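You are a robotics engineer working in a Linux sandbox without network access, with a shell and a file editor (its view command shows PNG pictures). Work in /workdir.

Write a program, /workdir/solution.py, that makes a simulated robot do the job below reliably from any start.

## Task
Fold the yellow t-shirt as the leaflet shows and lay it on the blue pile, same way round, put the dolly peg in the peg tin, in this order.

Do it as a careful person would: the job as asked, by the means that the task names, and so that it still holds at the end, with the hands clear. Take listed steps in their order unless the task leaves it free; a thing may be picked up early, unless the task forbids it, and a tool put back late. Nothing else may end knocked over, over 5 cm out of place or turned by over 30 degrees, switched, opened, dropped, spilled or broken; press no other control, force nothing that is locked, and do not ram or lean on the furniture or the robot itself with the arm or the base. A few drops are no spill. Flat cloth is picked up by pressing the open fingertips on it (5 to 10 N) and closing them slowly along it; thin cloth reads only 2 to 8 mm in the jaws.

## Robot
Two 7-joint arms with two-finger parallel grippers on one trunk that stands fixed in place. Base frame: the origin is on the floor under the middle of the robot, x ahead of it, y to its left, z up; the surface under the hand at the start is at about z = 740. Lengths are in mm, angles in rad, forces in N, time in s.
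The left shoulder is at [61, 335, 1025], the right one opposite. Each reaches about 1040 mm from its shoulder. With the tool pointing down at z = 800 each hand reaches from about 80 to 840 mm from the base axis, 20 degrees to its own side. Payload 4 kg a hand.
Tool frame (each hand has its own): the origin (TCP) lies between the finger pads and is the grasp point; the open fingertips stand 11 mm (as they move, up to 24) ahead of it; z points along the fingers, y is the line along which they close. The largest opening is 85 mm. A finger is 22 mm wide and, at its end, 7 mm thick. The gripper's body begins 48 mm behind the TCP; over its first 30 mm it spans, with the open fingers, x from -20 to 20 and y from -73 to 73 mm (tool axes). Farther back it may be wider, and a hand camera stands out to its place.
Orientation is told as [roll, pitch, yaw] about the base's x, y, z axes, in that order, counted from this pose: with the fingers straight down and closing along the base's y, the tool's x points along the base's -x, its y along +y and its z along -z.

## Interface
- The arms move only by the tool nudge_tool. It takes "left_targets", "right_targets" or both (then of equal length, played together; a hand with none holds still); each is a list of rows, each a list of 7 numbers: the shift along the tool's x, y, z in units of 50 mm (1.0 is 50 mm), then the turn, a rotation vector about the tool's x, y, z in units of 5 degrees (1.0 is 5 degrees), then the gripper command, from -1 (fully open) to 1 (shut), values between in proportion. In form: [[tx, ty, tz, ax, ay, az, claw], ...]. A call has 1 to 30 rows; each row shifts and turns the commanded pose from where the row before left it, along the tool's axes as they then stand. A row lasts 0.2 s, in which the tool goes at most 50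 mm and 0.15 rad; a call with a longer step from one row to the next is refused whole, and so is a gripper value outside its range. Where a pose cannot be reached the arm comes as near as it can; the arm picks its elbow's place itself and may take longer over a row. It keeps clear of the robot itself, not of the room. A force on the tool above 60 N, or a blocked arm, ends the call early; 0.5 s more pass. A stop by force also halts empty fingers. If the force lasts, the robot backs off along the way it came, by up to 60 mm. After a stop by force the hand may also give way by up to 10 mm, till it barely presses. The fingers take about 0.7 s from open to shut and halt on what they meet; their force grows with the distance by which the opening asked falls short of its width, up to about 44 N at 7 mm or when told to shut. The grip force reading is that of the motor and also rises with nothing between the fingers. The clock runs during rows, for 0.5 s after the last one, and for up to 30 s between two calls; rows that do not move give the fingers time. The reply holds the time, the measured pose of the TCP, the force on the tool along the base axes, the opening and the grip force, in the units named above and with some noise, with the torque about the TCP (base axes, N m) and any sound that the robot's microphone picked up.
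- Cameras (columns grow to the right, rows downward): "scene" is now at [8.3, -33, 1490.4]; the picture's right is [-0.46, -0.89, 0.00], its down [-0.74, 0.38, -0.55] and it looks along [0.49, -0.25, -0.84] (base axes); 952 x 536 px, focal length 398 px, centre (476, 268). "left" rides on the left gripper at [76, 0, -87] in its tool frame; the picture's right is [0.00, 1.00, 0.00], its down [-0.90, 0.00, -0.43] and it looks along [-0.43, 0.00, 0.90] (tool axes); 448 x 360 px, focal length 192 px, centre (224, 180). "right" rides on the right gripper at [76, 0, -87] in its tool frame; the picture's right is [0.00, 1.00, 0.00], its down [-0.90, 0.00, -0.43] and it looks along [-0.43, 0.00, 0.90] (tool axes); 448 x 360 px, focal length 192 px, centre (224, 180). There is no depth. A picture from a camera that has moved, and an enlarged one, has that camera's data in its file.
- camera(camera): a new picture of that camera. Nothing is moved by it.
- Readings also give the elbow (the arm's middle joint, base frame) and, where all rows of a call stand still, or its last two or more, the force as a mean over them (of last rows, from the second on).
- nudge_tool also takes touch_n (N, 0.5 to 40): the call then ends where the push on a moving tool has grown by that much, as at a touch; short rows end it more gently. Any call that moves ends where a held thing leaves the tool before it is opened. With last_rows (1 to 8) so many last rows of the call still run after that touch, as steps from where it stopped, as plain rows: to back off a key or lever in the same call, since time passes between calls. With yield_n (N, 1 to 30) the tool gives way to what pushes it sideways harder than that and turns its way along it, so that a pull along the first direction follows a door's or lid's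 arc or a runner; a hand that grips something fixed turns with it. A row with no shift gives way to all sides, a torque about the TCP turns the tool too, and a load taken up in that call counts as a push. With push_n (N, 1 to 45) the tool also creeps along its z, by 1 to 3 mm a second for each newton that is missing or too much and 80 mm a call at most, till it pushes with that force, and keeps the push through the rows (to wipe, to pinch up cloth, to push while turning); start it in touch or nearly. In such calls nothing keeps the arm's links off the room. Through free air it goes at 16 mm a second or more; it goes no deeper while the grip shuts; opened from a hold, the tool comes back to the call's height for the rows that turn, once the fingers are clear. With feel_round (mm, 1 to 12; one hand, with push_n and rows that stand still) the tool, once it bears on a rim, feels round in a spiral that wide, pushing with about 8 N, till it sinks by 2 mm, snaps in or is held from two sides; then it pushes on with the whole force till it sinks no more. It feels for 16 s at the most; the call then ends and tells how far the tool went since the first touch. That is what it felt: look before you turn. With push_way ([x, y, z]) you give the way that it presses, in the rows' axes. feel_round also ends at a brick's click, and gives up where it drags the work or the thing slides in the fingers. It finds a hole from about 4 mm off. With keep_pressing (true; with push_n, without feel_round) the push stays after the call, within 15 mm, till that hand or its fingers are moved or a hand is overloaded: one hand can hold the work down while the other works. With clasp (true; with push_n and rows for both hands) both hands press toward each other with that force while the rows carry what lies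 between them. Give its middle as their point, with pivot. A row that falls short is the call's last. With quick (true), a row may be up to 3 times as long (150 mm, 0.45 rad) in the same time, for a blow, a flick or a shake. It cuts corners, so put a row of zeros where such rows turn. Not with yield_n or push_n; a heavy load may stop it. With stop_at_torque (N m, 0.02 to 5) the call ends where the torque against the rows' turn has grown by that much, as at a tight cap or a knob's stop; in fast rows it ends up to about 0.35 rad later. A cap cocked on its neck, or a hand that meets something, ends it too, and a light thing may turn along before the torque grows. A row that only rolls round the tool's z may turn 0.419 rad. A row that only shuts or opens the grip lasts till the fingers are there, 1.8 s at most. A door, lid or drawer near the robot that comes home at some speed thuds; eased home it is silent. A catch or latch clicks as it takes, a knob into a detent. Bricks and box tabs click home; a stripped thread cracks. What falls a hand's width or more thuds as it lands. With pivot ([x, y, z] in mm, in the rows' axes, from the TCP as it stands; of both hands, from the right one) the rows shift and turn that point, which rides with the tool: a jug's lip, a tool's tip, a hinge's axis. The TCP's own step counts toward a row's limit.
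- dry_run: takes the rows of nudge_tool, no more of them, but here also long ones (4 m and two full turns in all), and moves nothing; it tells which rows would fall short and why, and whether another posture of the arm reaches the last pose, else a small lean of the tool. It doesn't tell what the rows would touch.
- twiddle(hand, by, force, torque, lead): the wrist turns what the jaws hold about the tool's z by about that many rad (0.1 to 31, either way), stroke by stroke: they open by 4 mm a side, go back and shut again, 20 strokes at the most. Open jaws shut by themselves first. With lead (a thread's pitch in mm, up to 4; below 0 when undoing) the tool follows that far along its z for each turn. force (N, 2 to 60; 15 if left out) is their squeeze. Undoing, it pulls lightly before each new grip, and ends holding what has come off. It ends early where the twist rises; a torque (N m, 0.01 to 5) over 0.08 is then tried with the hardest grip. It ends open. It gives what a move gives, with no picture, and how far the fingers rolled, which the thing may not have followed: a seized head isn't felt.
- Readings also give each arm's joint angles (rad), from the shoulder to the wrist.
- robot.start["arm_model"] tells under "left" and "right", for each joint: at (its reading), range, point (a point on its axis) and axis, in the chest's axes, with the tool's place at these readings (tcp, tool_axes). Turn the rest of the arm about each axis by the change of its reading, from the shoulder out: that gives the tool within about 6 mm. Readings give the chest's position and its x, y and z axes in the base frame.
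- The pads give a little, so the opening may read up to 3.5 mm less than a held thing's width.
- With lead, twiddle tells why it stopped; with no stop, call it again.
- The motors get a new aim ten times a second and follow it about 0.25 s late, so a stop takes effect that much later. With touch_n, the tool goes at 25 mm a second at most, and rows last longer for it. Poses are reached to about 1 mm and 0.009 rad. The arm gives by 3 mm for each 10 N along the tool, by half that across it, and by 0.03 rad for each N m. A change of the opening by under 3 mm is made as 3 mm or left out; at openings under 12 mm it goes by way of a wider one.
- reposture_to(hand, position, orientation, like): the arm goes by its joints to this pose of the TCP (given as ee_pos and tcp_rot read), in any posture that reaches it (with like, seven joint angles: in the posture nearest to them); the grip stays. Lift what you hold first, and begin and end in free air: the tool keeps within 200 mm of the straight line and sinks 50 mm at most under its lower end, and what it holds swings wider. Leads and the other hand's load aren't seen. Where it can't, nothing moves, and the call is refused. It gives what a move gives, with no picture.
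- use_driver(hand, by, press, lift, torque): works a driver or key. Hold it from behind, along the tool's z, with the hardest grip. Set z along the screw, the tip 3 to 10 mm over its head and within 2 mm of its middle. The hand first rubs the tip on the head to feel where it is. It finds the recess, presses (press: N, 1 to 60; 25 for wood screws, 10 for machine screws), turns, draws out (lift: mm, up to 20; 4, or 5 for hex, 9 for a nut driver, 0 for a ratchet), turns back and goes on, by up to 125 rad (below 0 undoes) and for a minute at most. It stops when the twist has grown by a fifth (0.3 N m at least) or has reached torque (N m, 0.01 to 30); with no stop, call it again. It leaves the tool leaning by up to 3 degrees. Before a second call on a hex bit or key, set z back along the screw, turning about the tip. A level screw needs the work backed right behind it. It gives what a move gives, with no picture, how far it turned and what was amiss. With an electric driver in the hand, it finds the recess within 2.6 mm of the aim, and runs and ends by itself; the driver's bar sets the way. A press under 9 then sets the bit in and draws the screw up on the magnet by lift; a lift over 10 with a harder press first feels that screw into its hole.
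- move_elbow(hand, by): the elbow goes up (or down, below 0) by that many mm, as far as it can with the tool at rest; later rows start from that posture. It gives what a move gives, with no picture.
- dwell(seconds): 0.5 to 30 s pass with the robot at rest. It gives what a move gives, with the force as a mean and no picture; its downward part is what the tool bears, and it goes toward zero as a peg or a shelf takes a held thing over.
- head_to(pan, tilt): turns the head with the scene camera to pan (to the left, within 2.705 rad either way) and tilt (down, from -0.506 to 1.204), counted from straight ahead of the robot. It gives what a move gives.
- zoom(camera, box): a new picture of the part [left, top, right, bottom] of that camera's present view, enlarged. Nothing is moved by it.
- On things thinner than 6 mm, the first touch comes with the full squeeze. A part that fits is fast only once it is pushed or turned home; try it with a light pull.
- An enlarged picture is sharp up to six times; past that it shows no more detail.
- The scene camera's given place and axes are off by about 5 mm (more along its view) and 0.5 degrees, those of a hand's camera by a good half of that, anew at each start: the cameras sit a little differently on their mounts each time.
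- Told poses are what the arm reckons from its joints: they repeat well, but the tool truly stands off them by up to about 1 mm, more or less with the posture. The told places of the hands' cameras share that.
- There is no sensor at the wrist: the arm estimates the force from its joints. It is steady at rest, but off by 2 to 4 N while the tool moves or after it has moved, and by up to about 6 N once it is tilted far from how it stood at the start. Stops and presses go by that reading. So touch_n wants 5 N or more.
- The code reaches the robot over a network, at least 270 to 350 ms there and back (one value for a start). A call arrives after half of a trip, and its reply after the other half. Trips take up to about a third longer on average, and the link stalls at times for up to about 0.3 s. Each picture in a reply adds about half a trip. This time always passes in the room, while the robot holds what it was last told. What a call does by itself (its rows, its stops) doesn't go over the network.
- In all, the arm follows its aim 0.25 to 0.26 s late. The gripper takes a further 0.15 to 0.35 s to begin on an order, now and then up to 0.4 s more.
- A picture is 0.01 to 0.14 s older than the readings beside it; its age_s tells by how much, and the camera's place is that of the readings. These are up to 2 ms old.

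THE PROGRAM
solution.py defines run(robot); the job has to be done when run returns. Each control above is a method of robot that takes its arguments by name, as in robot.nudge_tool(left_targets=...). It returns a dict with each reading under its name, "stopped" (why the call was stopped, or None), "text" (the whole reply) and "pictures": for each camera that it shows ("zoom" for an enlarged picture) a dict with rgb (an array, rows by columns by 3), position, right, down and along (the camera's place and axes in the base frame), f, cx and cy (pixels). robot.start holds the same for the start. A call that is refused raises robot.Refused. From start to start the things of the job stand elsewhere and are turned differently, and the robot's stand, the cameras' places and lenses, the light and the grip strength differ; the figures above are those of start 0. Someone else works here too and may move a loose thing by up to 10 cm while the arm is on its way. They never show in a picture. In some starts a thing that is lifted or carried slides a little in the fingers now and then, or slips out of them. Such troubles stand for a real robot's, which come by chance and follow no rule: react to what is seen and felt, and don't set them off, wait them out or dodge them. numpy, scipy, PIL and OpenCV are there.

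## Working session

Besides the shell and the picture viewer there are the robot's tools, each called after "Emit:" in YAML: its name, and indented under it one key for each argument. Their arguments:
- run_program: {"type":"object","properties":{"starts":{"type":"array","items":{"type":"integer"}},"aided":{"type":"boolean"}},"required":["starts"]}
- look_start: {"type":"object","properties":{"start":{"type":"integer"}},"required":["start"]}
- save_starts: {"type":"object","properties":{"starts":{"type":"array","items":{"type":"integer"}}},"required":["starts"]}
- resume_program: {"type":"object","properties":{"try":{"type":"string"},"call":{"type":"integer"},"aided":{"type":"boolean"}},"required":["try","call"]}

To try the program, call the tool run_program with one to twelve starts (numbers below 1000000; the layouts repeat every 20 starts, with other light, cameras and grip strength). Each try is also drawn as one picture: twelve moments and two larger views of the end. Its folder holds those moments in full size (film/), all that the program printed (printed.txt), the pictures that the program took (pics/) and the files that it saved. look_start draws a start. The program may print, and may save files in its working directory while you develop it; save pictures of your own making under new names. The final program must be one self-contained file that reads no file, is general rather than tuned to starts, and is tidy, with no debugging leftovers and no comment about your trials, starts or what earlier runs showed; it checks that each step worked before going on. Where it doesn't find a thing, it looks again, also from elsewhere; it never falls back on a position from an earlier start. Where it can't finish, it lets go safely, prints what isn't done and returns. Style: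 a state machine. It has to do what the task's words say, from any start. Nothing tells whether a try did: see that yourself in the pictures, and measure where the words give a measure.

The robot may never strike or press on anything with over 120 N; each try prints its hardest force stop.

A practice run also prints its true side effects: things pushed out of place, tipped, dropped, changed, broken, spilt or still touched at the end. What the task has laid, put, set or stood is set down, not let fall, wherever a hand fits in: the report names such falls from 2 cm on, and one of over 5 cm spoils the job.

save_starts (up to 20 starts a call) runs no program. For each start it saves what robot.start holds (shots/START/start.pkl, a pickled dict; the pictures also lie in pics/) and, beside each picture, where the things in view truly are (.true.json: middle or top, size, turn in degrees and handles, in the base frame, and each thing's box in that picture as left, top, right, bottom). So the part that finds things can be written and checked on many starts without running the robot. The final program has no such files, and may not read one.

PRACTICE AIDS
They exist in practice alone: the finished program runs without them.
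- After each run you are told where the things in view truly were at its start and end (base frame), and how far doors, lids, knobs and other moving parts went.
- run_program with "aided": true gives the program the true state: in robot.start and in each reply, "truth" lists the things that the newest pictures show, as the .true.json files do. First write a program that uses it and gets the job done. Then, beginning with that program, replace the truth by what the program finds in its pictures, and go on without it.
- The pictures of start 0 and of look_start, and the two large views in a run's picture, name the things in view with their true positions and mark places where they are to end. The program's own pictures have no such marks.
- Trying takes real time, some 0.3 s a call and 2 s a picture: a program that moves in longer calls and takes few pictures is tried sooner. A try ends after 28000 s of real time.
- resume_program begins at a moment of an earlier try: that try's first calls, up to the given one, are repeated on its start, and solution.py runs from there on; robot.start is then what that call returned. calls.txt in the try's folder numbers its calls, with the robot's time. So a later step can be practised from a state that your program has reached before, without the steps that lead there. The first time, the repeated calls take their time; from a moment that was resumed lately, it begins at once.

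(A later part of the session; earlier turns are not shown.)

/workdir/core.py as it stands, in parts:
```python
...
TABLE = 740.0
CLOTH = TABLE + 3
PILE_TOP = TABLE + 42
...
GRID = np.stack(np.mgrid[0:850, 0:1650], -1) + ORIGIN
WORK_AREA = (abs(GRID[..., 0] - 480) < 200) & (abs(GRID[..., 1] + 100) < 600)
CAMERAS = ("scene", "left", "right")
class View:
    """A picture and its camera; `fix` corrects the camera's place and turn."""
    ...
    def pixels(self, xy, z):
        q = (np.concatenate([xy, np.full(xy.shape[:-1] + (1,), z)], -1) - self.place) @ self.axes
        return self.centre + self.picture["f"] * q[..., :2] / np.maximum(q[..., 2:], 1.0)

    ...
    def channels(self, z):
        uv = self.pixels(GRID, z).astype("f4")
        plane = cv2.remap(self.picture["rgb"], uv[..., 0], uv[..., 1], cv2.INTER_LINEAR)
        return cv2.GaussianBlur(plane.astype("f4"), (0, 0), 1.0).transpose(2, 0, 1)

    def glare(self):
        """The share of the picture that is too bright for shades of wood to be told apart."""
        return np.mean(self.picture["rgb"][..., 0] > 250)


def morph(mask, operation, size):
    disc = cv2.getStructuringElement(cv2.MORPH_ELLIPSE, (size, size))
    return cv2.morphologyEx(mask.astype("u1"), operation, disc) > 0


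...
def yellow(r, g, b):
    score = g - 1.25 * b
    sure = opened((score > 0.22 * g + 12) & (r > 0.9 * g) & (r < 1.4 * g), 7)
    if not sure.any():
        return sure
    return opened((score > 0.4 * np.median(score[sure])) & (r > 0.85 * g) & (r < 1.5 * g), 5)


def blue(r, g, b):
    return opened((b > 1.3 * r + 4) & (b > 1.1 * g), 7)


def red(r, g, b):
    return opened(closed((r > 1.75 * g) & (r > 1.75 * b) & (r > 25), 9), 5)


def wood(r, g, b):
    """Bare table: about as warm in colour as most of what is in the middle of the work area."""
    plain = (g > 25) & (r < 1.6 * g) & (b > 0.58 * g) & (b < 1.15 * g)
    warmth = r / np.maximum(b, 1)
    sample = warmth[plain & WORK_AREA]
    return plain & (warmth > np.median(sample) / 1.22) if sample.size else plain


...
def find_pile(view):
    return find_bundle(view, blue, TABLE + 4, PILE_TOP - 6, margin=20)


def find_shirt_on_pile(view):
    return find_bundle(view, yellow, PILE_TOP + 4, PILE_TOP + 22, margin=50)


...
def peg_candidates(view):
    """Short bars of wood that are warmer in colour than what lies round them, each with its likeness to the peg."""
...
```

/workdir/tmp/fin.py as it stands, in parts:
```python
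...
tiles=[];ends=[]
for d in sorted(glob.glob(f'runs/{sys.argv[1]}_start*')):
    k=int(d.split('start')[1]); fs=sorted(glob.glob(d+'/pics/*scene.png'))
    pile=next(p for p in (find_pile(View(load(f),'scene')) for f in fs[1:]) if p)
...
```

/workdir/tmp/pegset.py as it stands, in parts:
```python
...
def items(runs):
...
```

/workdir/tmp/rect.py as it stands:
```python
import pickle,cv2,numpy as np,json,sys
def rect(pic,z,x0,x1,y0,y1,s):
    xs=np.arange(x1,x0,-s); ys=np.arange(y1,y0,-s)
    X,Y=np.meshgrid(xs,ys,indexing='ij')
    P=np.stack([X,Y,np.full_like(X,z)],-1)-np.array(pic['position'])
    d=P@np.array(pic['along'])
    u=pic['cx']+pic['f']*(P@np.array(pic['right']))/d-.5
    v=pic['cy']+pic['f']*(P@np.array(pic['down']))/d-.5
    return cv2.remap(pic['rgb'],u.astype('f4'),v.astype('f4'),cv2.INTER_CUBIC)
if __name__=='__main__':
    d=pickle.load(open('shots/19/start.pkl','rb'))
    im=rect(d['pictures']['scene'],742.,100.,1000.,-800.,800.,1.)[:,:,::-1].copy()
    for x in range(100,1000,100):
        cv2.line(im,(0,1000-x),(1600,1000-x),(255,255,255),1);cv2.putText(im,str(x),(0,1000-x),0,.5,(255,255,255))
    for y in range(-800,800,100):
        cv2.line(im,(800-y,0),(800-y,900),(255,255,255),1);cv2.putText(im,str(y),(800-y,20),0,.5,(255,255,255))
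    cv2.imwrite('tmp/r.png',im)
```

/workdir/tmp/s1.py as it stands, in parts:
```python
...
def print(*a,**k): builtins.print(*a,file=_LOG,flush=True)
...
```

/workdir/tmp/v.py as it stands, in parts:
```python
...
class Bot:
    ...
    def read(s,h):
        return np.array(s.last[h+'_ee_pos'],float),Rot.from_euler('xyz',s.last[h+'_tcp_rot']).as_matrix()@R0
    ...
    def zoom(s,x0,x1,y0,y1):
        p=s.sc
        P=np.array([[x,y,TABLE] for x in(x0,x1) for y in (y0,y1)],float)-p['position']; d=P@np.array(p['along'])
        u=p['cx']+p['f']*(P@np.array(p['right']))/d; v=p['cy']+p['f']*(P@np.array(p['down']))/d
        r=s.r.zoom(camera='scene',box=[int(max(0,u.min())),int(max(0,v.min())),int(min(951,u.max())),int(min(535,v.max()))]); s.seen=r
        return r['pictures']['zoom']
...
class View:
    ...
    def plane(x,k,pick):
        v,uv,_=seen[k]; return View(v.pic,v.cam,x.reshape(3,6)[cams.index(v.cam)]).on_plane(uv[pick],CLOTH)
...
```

View /workdir/tmp/ends.png

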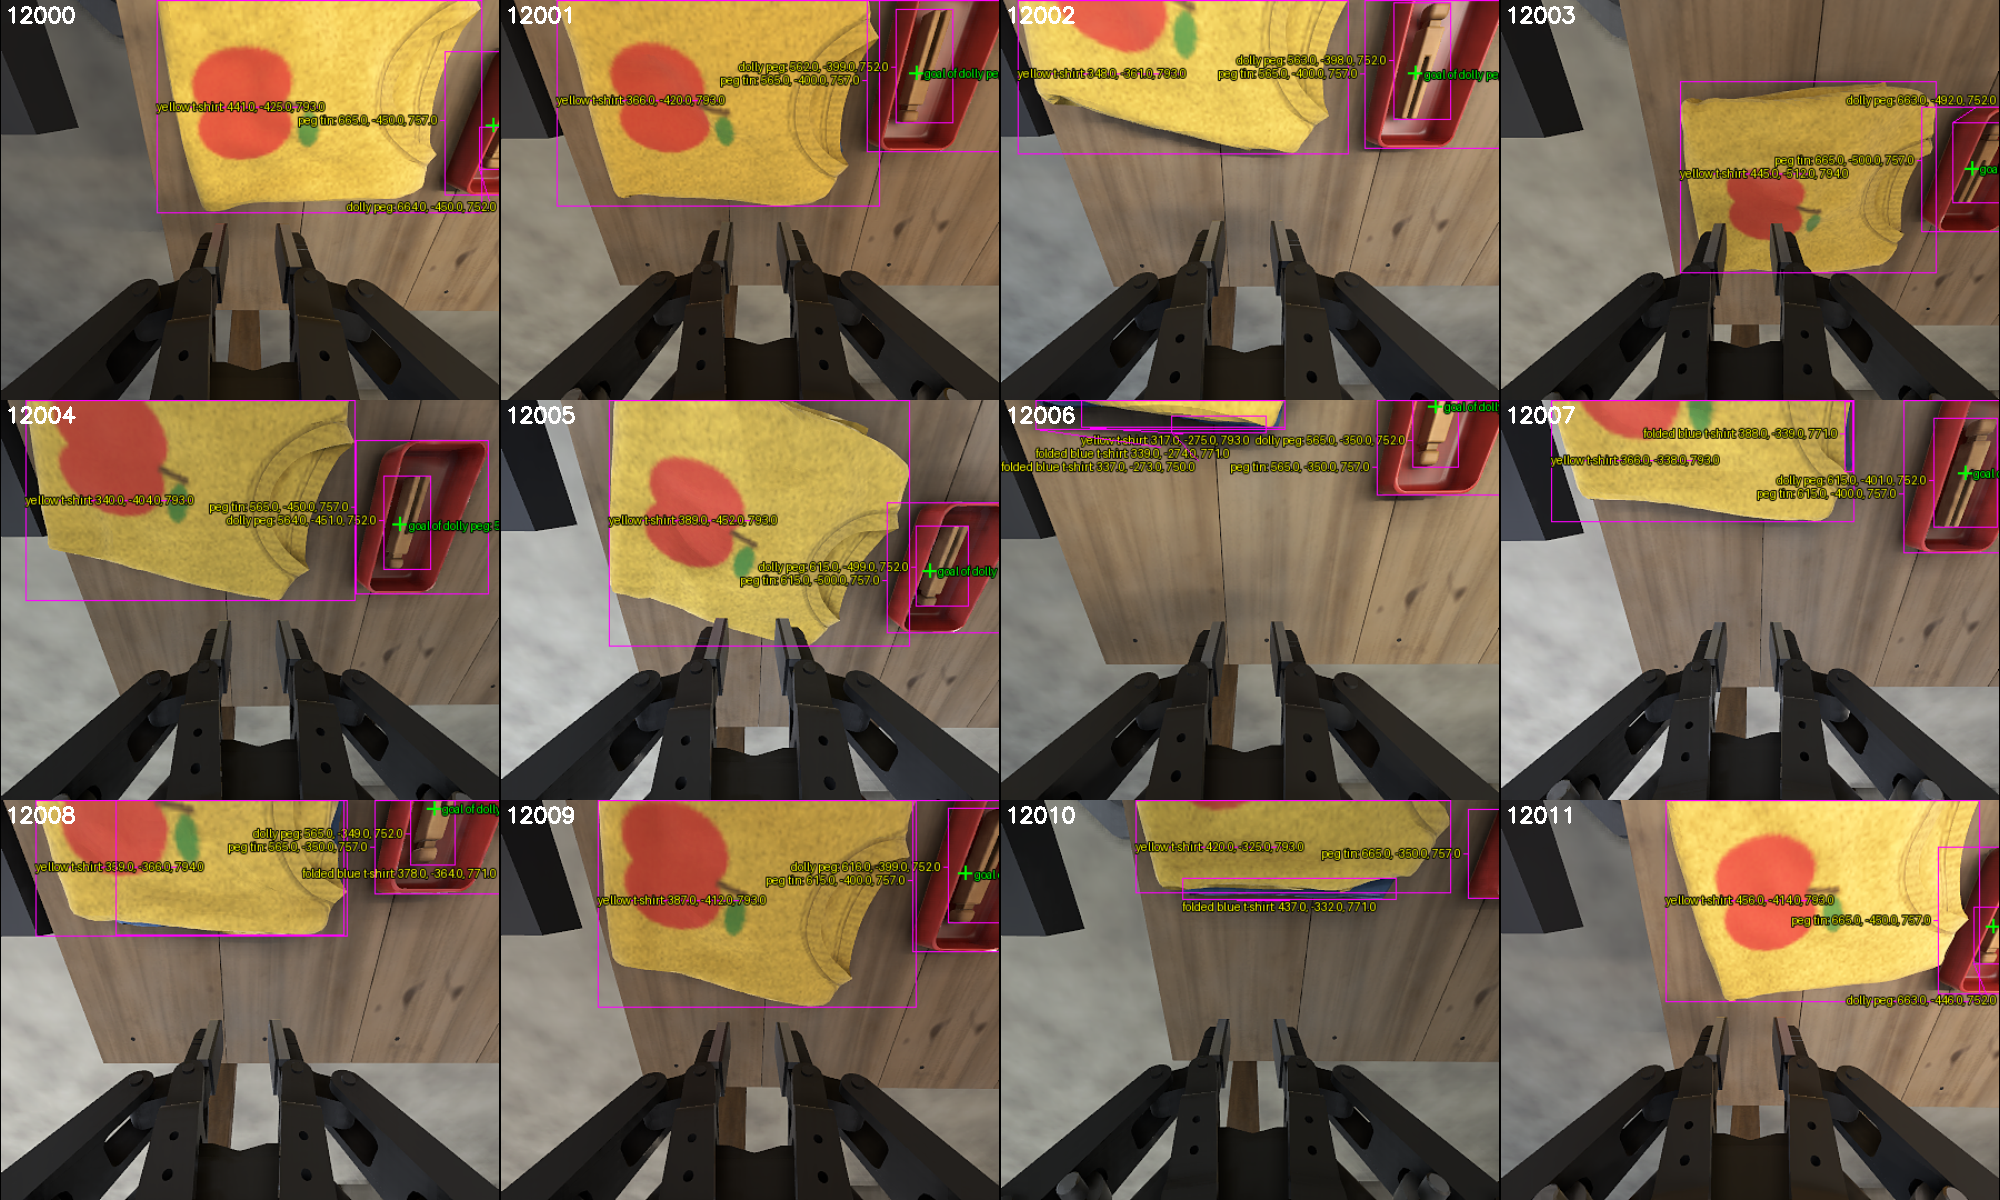

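View /workdir/tmp/a.png

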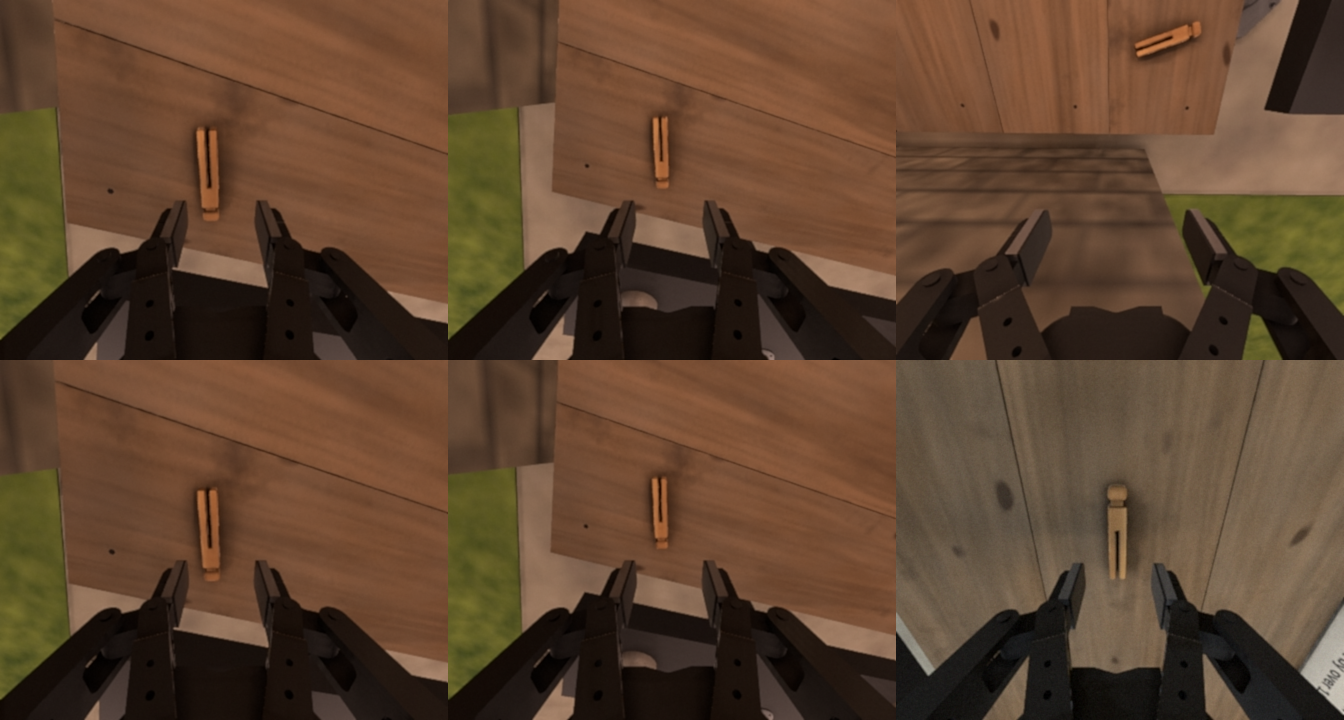

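```bash
cd /workdir && cat > tmp/fin2.py <<'E'
import sys,glob,json,re,cv2,numpy as np
sys.path.insert(0,'/workdir')
from core import *
def load(f):
    p=json.load(open(f[:-4]+'.json')); p['rgb']=cv2.imread(f)[...,::-1].copy(); return p
T=[]
for d in sorted(glob.glob(f'runs/{sys.argv[1]}_start*')):
    k=int(d.split('start')[1]); fs=sorted(glob.glob(d+'/pics/*scene.png'))
    if sys.argv[2:] and str(k) not in sys.argv[2:]: continue
    pile=next(p for p in (find_pile(View(load(f),'scene')) for f in fs[1:]) if p)
    v=View(load(fs[-1]),'scene'); s=find_shirt_on_pile(v)
    a,b=np.mgrid[150:-150:-0.62,150:-150:-0.62]
    xy=pile.centre-a[...,None]*pile.eu-b[...,None]*pile.ev
    uv=v.pixels(xy,PILE_TOP+14).astype('f4'); im=cv2.remap(v.picture['rgb'][...,::-1].copy(),uv[...,0],uv[...,1],cv2.INTER_CUBIC)
    for o,c in((pile.outline,(255,255,0)),(s.outline if s else None,(0,0,255))):
        if o is None: continue
        q=o-pile.centre; P=np.c_[(150+q@pile.ev)/.62,(150+q@pile.eu)/.62].astype('i4'); cv2.polylines(im,[P],True,c,1)
    cv2.putText(im,str(k),(5,22),0,.7,(255,255,255),2); T.append(im)
while len(T)%4: T.append(0*T[0])
cv2.imwrite('tmp/a.png',np.vstack([np.hstack(T[i:i+4]) for i in range(0,len(T),4)]))
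E
python3 tmp/fin2.py 061
```

```text
(no output)
```

View /workdir/tmp/a.png

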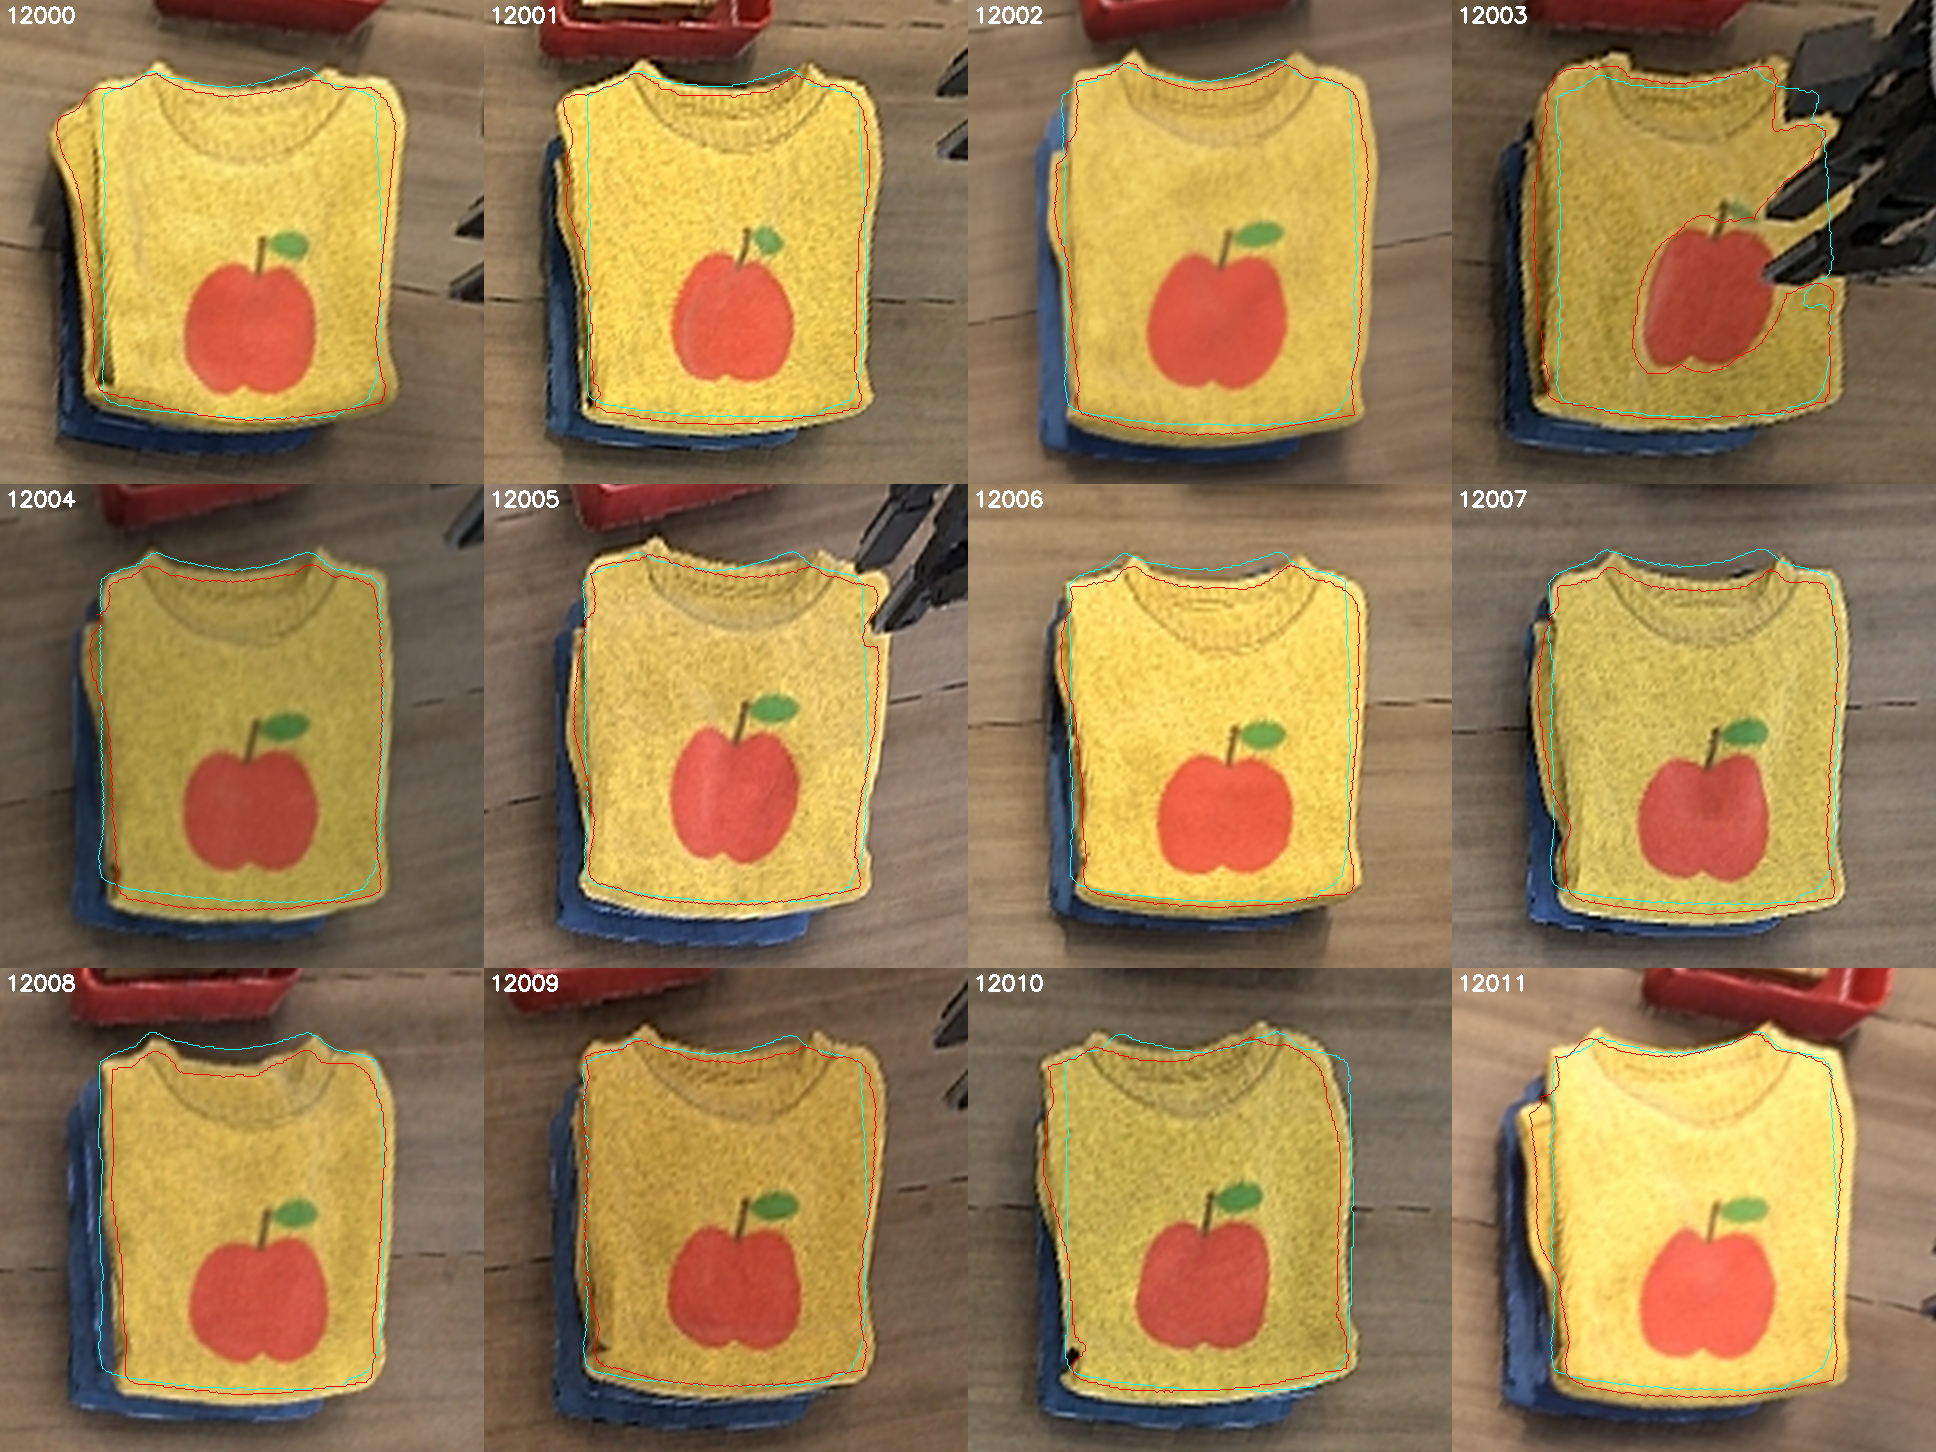

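```bash
cd /workdir && cp solution.py old/solution_061.py && python3 tmp/top.py 061 1950 0.85 i=4,6
```

```text
(no output)
```

View /workdir/tmp/a.png

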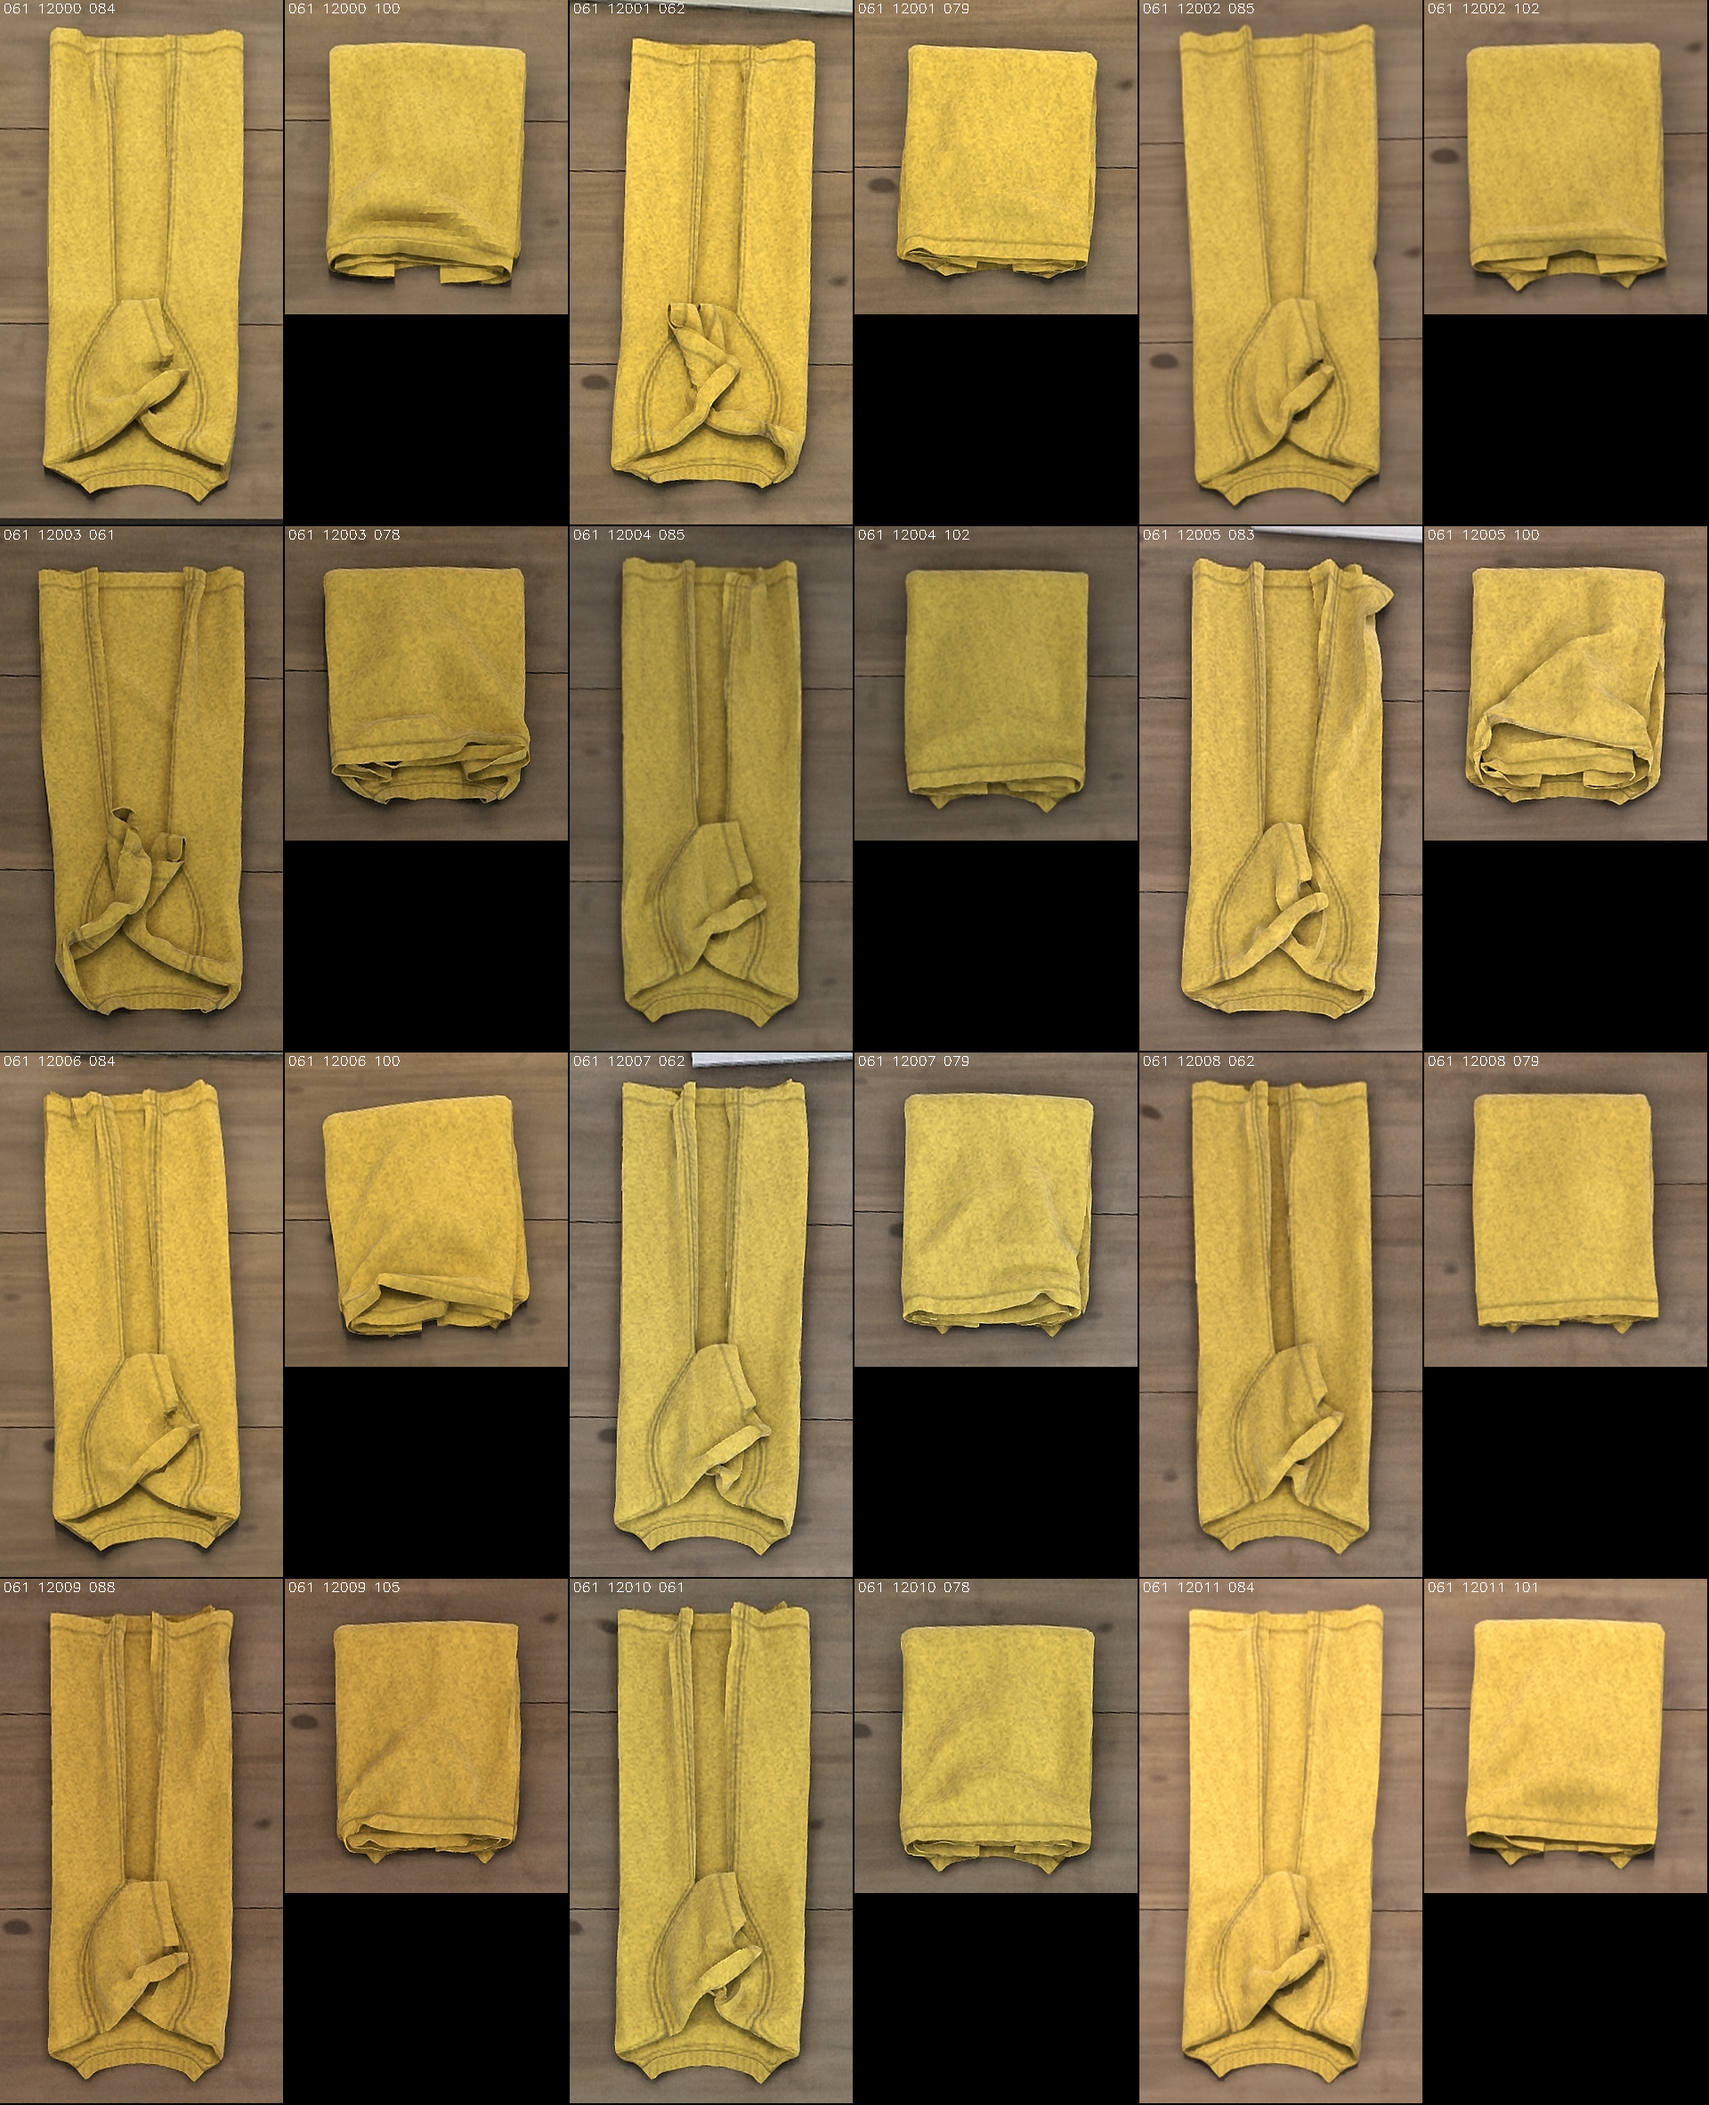

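```bash
cd /workdir && cat > tmp/cast.py <<'E'
import sys,glob,json,cv2,numpy as np,pickle
sys.path.insert(0,'/workdir')
from core import *
from multiprocessing import Pool
cv2.setNumThreads(1)
def load(f):
    p=json.load(open(f[:-4]+'.json')); p['rgb']=cv2.imread(f)[...,::-1].copy(); return p
def tint(v):
    uv=v.pixels(GRID[WORK_AREA][::37],TABLE).round().astype(int); h,w=v.picture['rgb'].shape[:2]
    uv=uv[(uv>=0).all(1)&(uv<(w,h)).all(1)]
    r,g,b=cv2.blur(v.picture['rgb'],(5,5))[uv[:,1],uv[:,0]].T+0.5
    warm=(g>35)&(r<250)&(b<0.92*r)
    if warm.sum()<100: return np.nan,np.nan,np.nan
    rg=np.median((r/g)[warm]); same=warm&(abs(r/g/rg-1)<0.08)
    return rg,np.percentile((b/g)[same],85),np.percentile((b/g)[same],3)
def one(d):
    o={}
    for f in sorted(glob.glob(d+'/pics/*.png')):
        try: v=View(load(f),'x')
        except Exception: continue
        cam=f.split('_')[-1][:-4]; o.setdefault('scene' if cam=='zoom' else cam,[]).append((f,*tint(v)))
    return d,o
if __name__=='__main__':
    D={}
    for d in sorted(glob.glob('runs/0*'),reverse=True):
        if glob.glob(d+'/pics/000_left.png'): D.setdefault(int(d.split('start')[-1].split('_')[0]),d)
    with Pool(2) as p: R=p.map(one,list(D.values()))
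    pickle.dump(R,open('tmp/cast.pkl','wb')); np.set_printoptions(precision=2,suppress=True,linewidth=150); print(len(R))
    for cam in CAMERAS:
        A=np.array([np.nanmedian([x[1:] for x in o[cam]],0) for d,o in R]); print(cam); print(np.nanpercentile(A,[0,1,5,25,50,75,95,99,100],axis=0).T)
        for c in(0,1):
            i=np.argsort(np.nan_to_num(A[:,c],nan=1)); print('  ',[(R[j][0][5:],A[j].round(2).tolist()) for j in list(i[:2])+list(i[-2:])])
        dev=np.vstack([np.array([x[1:3] for x in o[cam]])/np.nanmedian([x[1:3] for x in o[cam]],0) for d,o in R]); print('  within',np.nanpercentile(dev,[0,1,5,95,99,100],axis=0).T.round(2).tolist(),np.isnan(dev[:,0]).mean())
E
time python3 tmp/cast.py 2>&1 | grep -v Warn
```

```text
176
scene
[[1.05 1.1  1.12 1.16 1.19 1.21 1.26 1.27 1.29]
 [0.75 0.75 0.77 0.8  0.82 0.84 0.88 0.9  0.91]
 [0.4  0.4  0.41 0.43 0.45 0.46 0.49 0.57 0.67]]
   [('054_start218', [1.05, 0.91, 0.49]), ('023_start119', [1.1, 0.89, 0.48]), ('025_start162', [1.28, 0.75, 0.42]), ('011_start1', [1.29, 0.78, 0.42])]
   [('025_start162', [1.28, 0.75, 0.42]), ('054_start213', [1.24, 0.75, 0.4]), ('054_start217', [1.19, 0.9, 0.49]), ('054_start218', [1.05, 0.91, 0.49])]
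  within [[0.98, 0.99, 1.0, 1.01, 1.02, 1.02], [0.97, 0.98, 0.99, 1.01, 1.02, 1.04]] 0.0
left
[[1.07 1.1  1.13 1.16 1.19 1.21 1.25 1.28 1.52]
 [0.7  0.74 0.76 0.8  0.82 0.84 0.88 0.89 0.9 ]
 [0.38 0.39 0.41 0.43 0.45 0.47 0.65 0.77 0.79]]
   [('025_start176', [1.07, 0.87, 0.5]), ('054_start201', [1.1, 0.86, 0.47]), ('024_start159', [1.29, 0.76, 0.4]), ('061_start12003', [1.52, 0.7, 0.65])]
   [('061_start12003', [1.52, 0.7, 0.65]), ('013_start55', [1.24, 0.73, 0.39]), ('013_start45', [1.14, 0.89, 0.66]), ('055_start223', [1.19, 0.9, 0.47])]
  within [[0.95, 0.98, 0.99, 1.01, 1.01, 1.01], [0.96, 0.97, 0.98, 1.03, 1.07, 1.1]] 0.0
right
[[1.06 1.09 1.11 1.15 1.18 1.21 1.25 1.28 1.33]
 [0.75 0.76 0.78 0.8  0.83 0.85 0.89 0.91 0.94]
 [0.4  0.4  0.41 0.43 0.45 0.47 0.72 0.8  0.85]]
   [('013_start42', [1.06, 0.89, 0.47]), ('015_start70', [1.09, 0.86, 0.47]), ('054_start209', [1.3, 0.76, 0.7]), ('011_start9', [1.33, 0.75, 0.4])]
   [('011_start9', [1.33, 0.75, 0.4]), ('013_start55', [1.27, 0.75, 0.54]), ('054_start217', [1.18, 0.91, 0.85]), ('055_start223', [1.1, 0.94, 0.5])]
  within [[0.97, 0.98, 0.99, 1.01, 1.01, 1.02], [0.89, 0.97, 0.98, 1.02, 1.04, 1.09]] 0.0
real	1m55.150s
user	2m50.288s
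sys	0m6.250s
```

```bash
cd /workdir && python3 - <<'E'
s=open('core.py').read()
def rep(a,b):
    global s
    assert s.count(a)==1,a
    s=s.replace(a,b)
rep('''        return cv2.GaussianBlur(plane.astype("f4"), (0, 0), 1.0).transpose(2, 0, 1)
''','''        return without_cast(*cv2.GaussianBlur(plane.astype("f4"), (0, 0), 1.0).transpose(2, 0, 1))
''')
rep('''def morph(mask, operation, size):
''','''def without_cast(r, g, b):
    """Takes out a strong colour cast, going by the table: it is as red as the shirt, but paler."""
    lit = WORK_AREA & (g > 35) & (r < 250) & (b < 1.2 * r)
    if lit.sum() < 20000:
        return r, g, b
    redness, blueness = r[lit] / g[lit], b[lit] / g[lit]
    reds = np.percentile(redness, 65, method="nearest")
    blues = np.percentile(blueness[abs(redness / reds - 1) < 0.08], 85)
    return r * np.clip(reds, 1.13, 1.28) / reds, g, b * np.clip(blues, 0.75, 0.89) / max(blues, 0.6)


def morph(mask, operation, size):
''')
open('core.py','w').write(s)
E
cat > tmp/cast2.py <<'E'
import sys,glob,json,cv2,numpy as np,runpy
sys.path.insert(0,'/workdir')
import core
from multiprocessing import Pool
cv2.setNumThreads(1)
def load(f):
    p=json.load(open(f[:-4]+'.json')); p['rgb']=cv2.imread(f)[...,::-1].copy(); return p
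w0=core.without_cast; G=[]
def spy(r,g,b):
    o=w0(r,g,b); G.append((o[0].sum()/max(r.sum(),1),o[2].sum()/max(b.sum(),1))); return o
core.without_cast=spy
def one(f):
    core.View(load(f),'x').channels(core.CLOTH); return f,G[-1]
if __name__=='__main__':
    F=sorted(glob.glob('runs/061*/pics/*.png')+glob.glob('runs/059*/pics/*.png')); F=[f for f in F if '000_scene' not in f]
    with Pool(2) as p: R=p.map(one,F,8)
    A=np.array([r[1] for r in R]); print(len(A),np.percentile(A,[0,1,5,50,95,99,100],axis=0).T.round(2))
    print([(f[5:],np.round(g,2).tolist()) for f,g in R if max(abs(np.array(g)-1))>0.04][:50])
E
time python3 tmp/cast2.py
```

```text
1036 [[0.83 0.99 1.   1.   1.   1.   1.13]
 [0.84 0.99 1.   1.   1.   1.   1.1 ]]
[('059_start252/pics/093_scene.png', [1.0499999523162842, 0.8999999761581421]), ('059_start253/pics/114_scene.png', [1.0399999618530273, 0.8999999761581421]), ('059_start253/pics/116_scene.png', [1.1299999952316284, 0.8399999737739563]), ('061_start12003/pics/000_left.png', [0.8399999737739563, 1.100000023841858]), ('061_start12003/pics/009_left.png', [0.8399999737739563, 1.0800000429153442]), ('061_start12003/pics/120_left.png', [0.8399999737739563, 1.0800000429153442]), ('061_start12003/pics/122_left.png', [0.8399999737739563, 1.0800000429153442]), ('061_start12003/pics/139_left.png', [0.8399999737739563, 1.0800000429153442]), ('061_start12003/pics/141_left.png', [0.8399999737739563, 1.0700000524520874]), ('061_start12003/pics/143_left.png', [0.8399999737739563, 1.0800000429153442]), ('061_start12003/pics/158_left.png', [0.8299999833106995, 1.0800000429153442]), ('061_start12003/pics/160_left.png', [0.8299999833106995, 1.0800000429153442])]
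real	0m57.016s
user	1m35.265s
sys	0m12.702s
```

```bash
cd /workdir && sed -i 's/np.percentile(redness, 65, method="nearest")/np.percentile(redness, 78, method="nearest")/; s/np.clip(reds, 1.13, 1.28)/np.clip(reds, 1.14, 1.3)/' core.py && python3 tmp/cast2.py | cut -c1-900; cat > tmp/syn.py <<'E'
import sys,glob,json,cv2,numpy as np,runpy
from multiprocessing import Pool
cv2.setNumThreads(1)
M={'new':runpy.run_path('core.py'),'old':runpy.run_path('old/solution_061.py')}
def load(f):
    p=json.load(open(f[:-4]+'.json')); p['rgb']=cv2.imread(f)[...,::-1].copy(); return p
VAR={'same':(1,1,1),'red':(1.28,1,.86),'cool':(.8,1,1.17),'green':(.84,1,.84),'pink':(1.2,1,1.2),'dark':(.5,.5,.5),'x1.5':(1.5,)*3,'x1.9':(1.9,)*3}
def det(m,p0,p1,pz):
    v,w,z=[m['View'](p,'scene') for p in(p0,p1,pz)]; o={}
    def t(n,f):
        try: o[n]=f()
        except Exception as e: o[n]=None
    t('shirt',lambda:(lambda g:np.array([g.length,g.half,g.middle,g.collar]))(m['Garment'](m['find_shirt'](v),180)))
    t('print',lambda:np.array([100.*m['shows_print'](v,m['find_shirt'](v))]))
    t('pile',lambda:m['find_pile'](v).centre)
    t('peg',lambda:m['find_peg'](v,lambda c:True).centre)
    t('tin',lambda:m['find_tin'](w).centre)
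    t('laid',lambda:m['find_shirt_on_pile'](w).centre)
    t('in',lambda:m['find_peg'](w,lambda c:True).centre)
    t('bundle',lambda:(lambda g:np.array([g.length,g.half,g.middle,g.collar]))(m['Bundle'](m['find_shirt'](z,754),0)))
    return o
def one(d):
    fs=sorted(glob.glob(d+'/pics/*scene.png')); P=[load(fs[1]),load(fs[-1]),load(sorted(glob.glob(d+'/pics/*zoom.png'))[6])]
    ref=det(M['old'],*P); out={}
    for n,gain in VAR.items():
        Q=[dict(p,rgb=np.clip(p['rgb']*np.array(gain),0,255).astype('u1')) for p in P]
        for k in sys.argv[2:]:
            o=det(M[k],*Q); out[n,k]=[x for x in ref if ref[x] is not None and (o[x] is None or abs(o[x]-ref[x]).max()>7)]
    return out
if __name__=='__main__':
    from collections import Counter
    with Pool(2) as p: R=p.map(one,sorted(glob.glob(f'runs/{sys.argv[1]}_start*')))
    for key in R[0]: print(key,dict(Counter(x for r in R for x in r[key])))
E
time python3 tmp/syn.py 061 old new
```

```text
1036 [[0.84 0.99 1.   1.   1.   1.   1.03]
 [0.97 0.99 1.   1.   1.   1.   1.1 ]]
[('061_start12003/pics/000_left.png', [0.8500000238418579, 1.100000023841858]), ('061_start12003/pics/009_left.png', [0.8500000238418579, 1.0800000429153442]), ('061_start12003/pics/120_left.png', [0.8399999737739563, 1.0800000429153442]), ('061_start12003/pics/122_left.png', [0.8399999737739563, 1.0800000429153442]), ('061_start12003/pics/139_left.png', [0.8500000238418579, 1.0800000429153442]), ('061_start12003/pics/141_left.png', [0.8500000238418579, 1.0700000524520874]), ('061_start12003/pics/143_left.png', [0.8399999737739563, 1.0800000429153442]), ('061_start12003/pics/158_left.png', [0.8399999737739563, 1.0800000429153442]), ('061_start12003/pics/160_left.png', [0.8399999737739563, 1.0800000429153442])]
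('same', 'old') {}
('same', 'new') {}
('red', 'old') {'pile': 12, 'peg': 9, 'in': 12, 'bundle': 10, 'tin': 6, 'shirt': 3, 'print': 3, 'laid': 3}
('red', 'new') {'peg': 3, 'in': 2, 'shirt': 1, 'print': 1, 'tin': 1}
('cool', 'old') {'print': 2, 'in': 10, 'peg': 6, 'tin': 6, 'shirt': 1}
('cool', 'new') {}
('green', 'old') {'pile': 6, 'peg': 3, 'tin': 3, 'in': 4, 'print': 1}
('green', 'new') {}
('pink', 'old') {'in': 4, 'tin': 2, 'laid': 2, 'bundle': 4, 'shirt': 4, 'print': 4, 'peg': 2}
('pink', 'new') {'in': 1, 'print': 1, 'tin': 1}
('dark', 'old') {'tin': 1}
('dark', 'new') {'tin': 1}
('x1.5', 'old') {'print': 5, 'peg': 4, 'in': 3, 'shirt': 1, 'pile': 1, 'laid': 1}
('x1.5', 'new') {'print': 5, 'peg': 4, 'in': 3, 'shirt': 1, 'pile': 1, 'laid': 1}
('x1.9', 'old') {'shirt': 7, 'print': 9, 'pile': 8, 'peg': 10, 'laid': 7, 'in': 10, 'bundle': 4}
('x1.9', 'new') {'shirt': 7, 'print': 9, 'pile': 8, 'peg': 10, 'laid': 7, 'in': 10, 'bundle': 4}
real	2m33.196s
user	4m31.831s
sys	0m26.130s
```

```bash
cd /workdir && python3 - <<'E'
import sys,json,cv2,numpy as np
sys.path.insert(0,'/workdir')
from core import *
def load(f):
    p=json.load(open(f[:-4]+'.json')); p['rgb']=cv2.imread(f)[...,::-1].copy(); return p
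for n in('120_left','122_left','139_left','158_left','160_left'):
    v=View(load(f'runs/061_start12003/pics/{n}.png'),'x'); print(n,[(round(float(s),2),b.centre.round().tolist()) for s,b in peg_candidates(v)][:3])
T=[]
for f in('runs/059_start246/pics/000_right.png','runs/059_start245/pics/000_right.png','runs/061_start12003/pics/000_left.png'):
    v=View(load(f),'x'); c=v.channels(CLOTH); im=np.dstack(c[::-1]).clip(0,255).astype('u1'); m=np.zeros_like(im)
    m[wood(*c)]=(90,120,150); m[yellow(*c)]=(0,255,255); m[blue(*c)]=(255,0,0); m[red(*c)]=(0,0,255)
    T.append(np.hstack([im,m])[::-1,::-1][::2,::2]); print(f,v.glare())
cv2.imwrite('tmp/a.png',np.vstack(T))
E
```

```text
120_left [(0.48, [383.0, 365.0]), (0.49, [383.0, 365.0]), (0.45, [383.0, 365.0])]
122_left [(0.51, [383.0, 365.0]), (0.52, [383.0, 365.0]), (0.51, [382.0, 366.0])]
139_left [(0.49, [386.0, 362.0]), (0.51, [386.0, 362.0]), (0.48, [386.0, 362.0])]
158_left [(0.47, [383.0, 365.0]), (0.47, [383.0, 365.0]), (0.42, [383.0, 365.0])]
160_left [(0.48, [383.0, 366.0]), (0.51, [383.0, 366.0]), (0.48, [382.0, 366.0])]
runs/059_start246/pics/000_right.png 0.45103546626984126
runs/059_start245/pics/000_right.png 0.29791046626984125
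runs/061_start12003/pics/000_left.png 0.0
```

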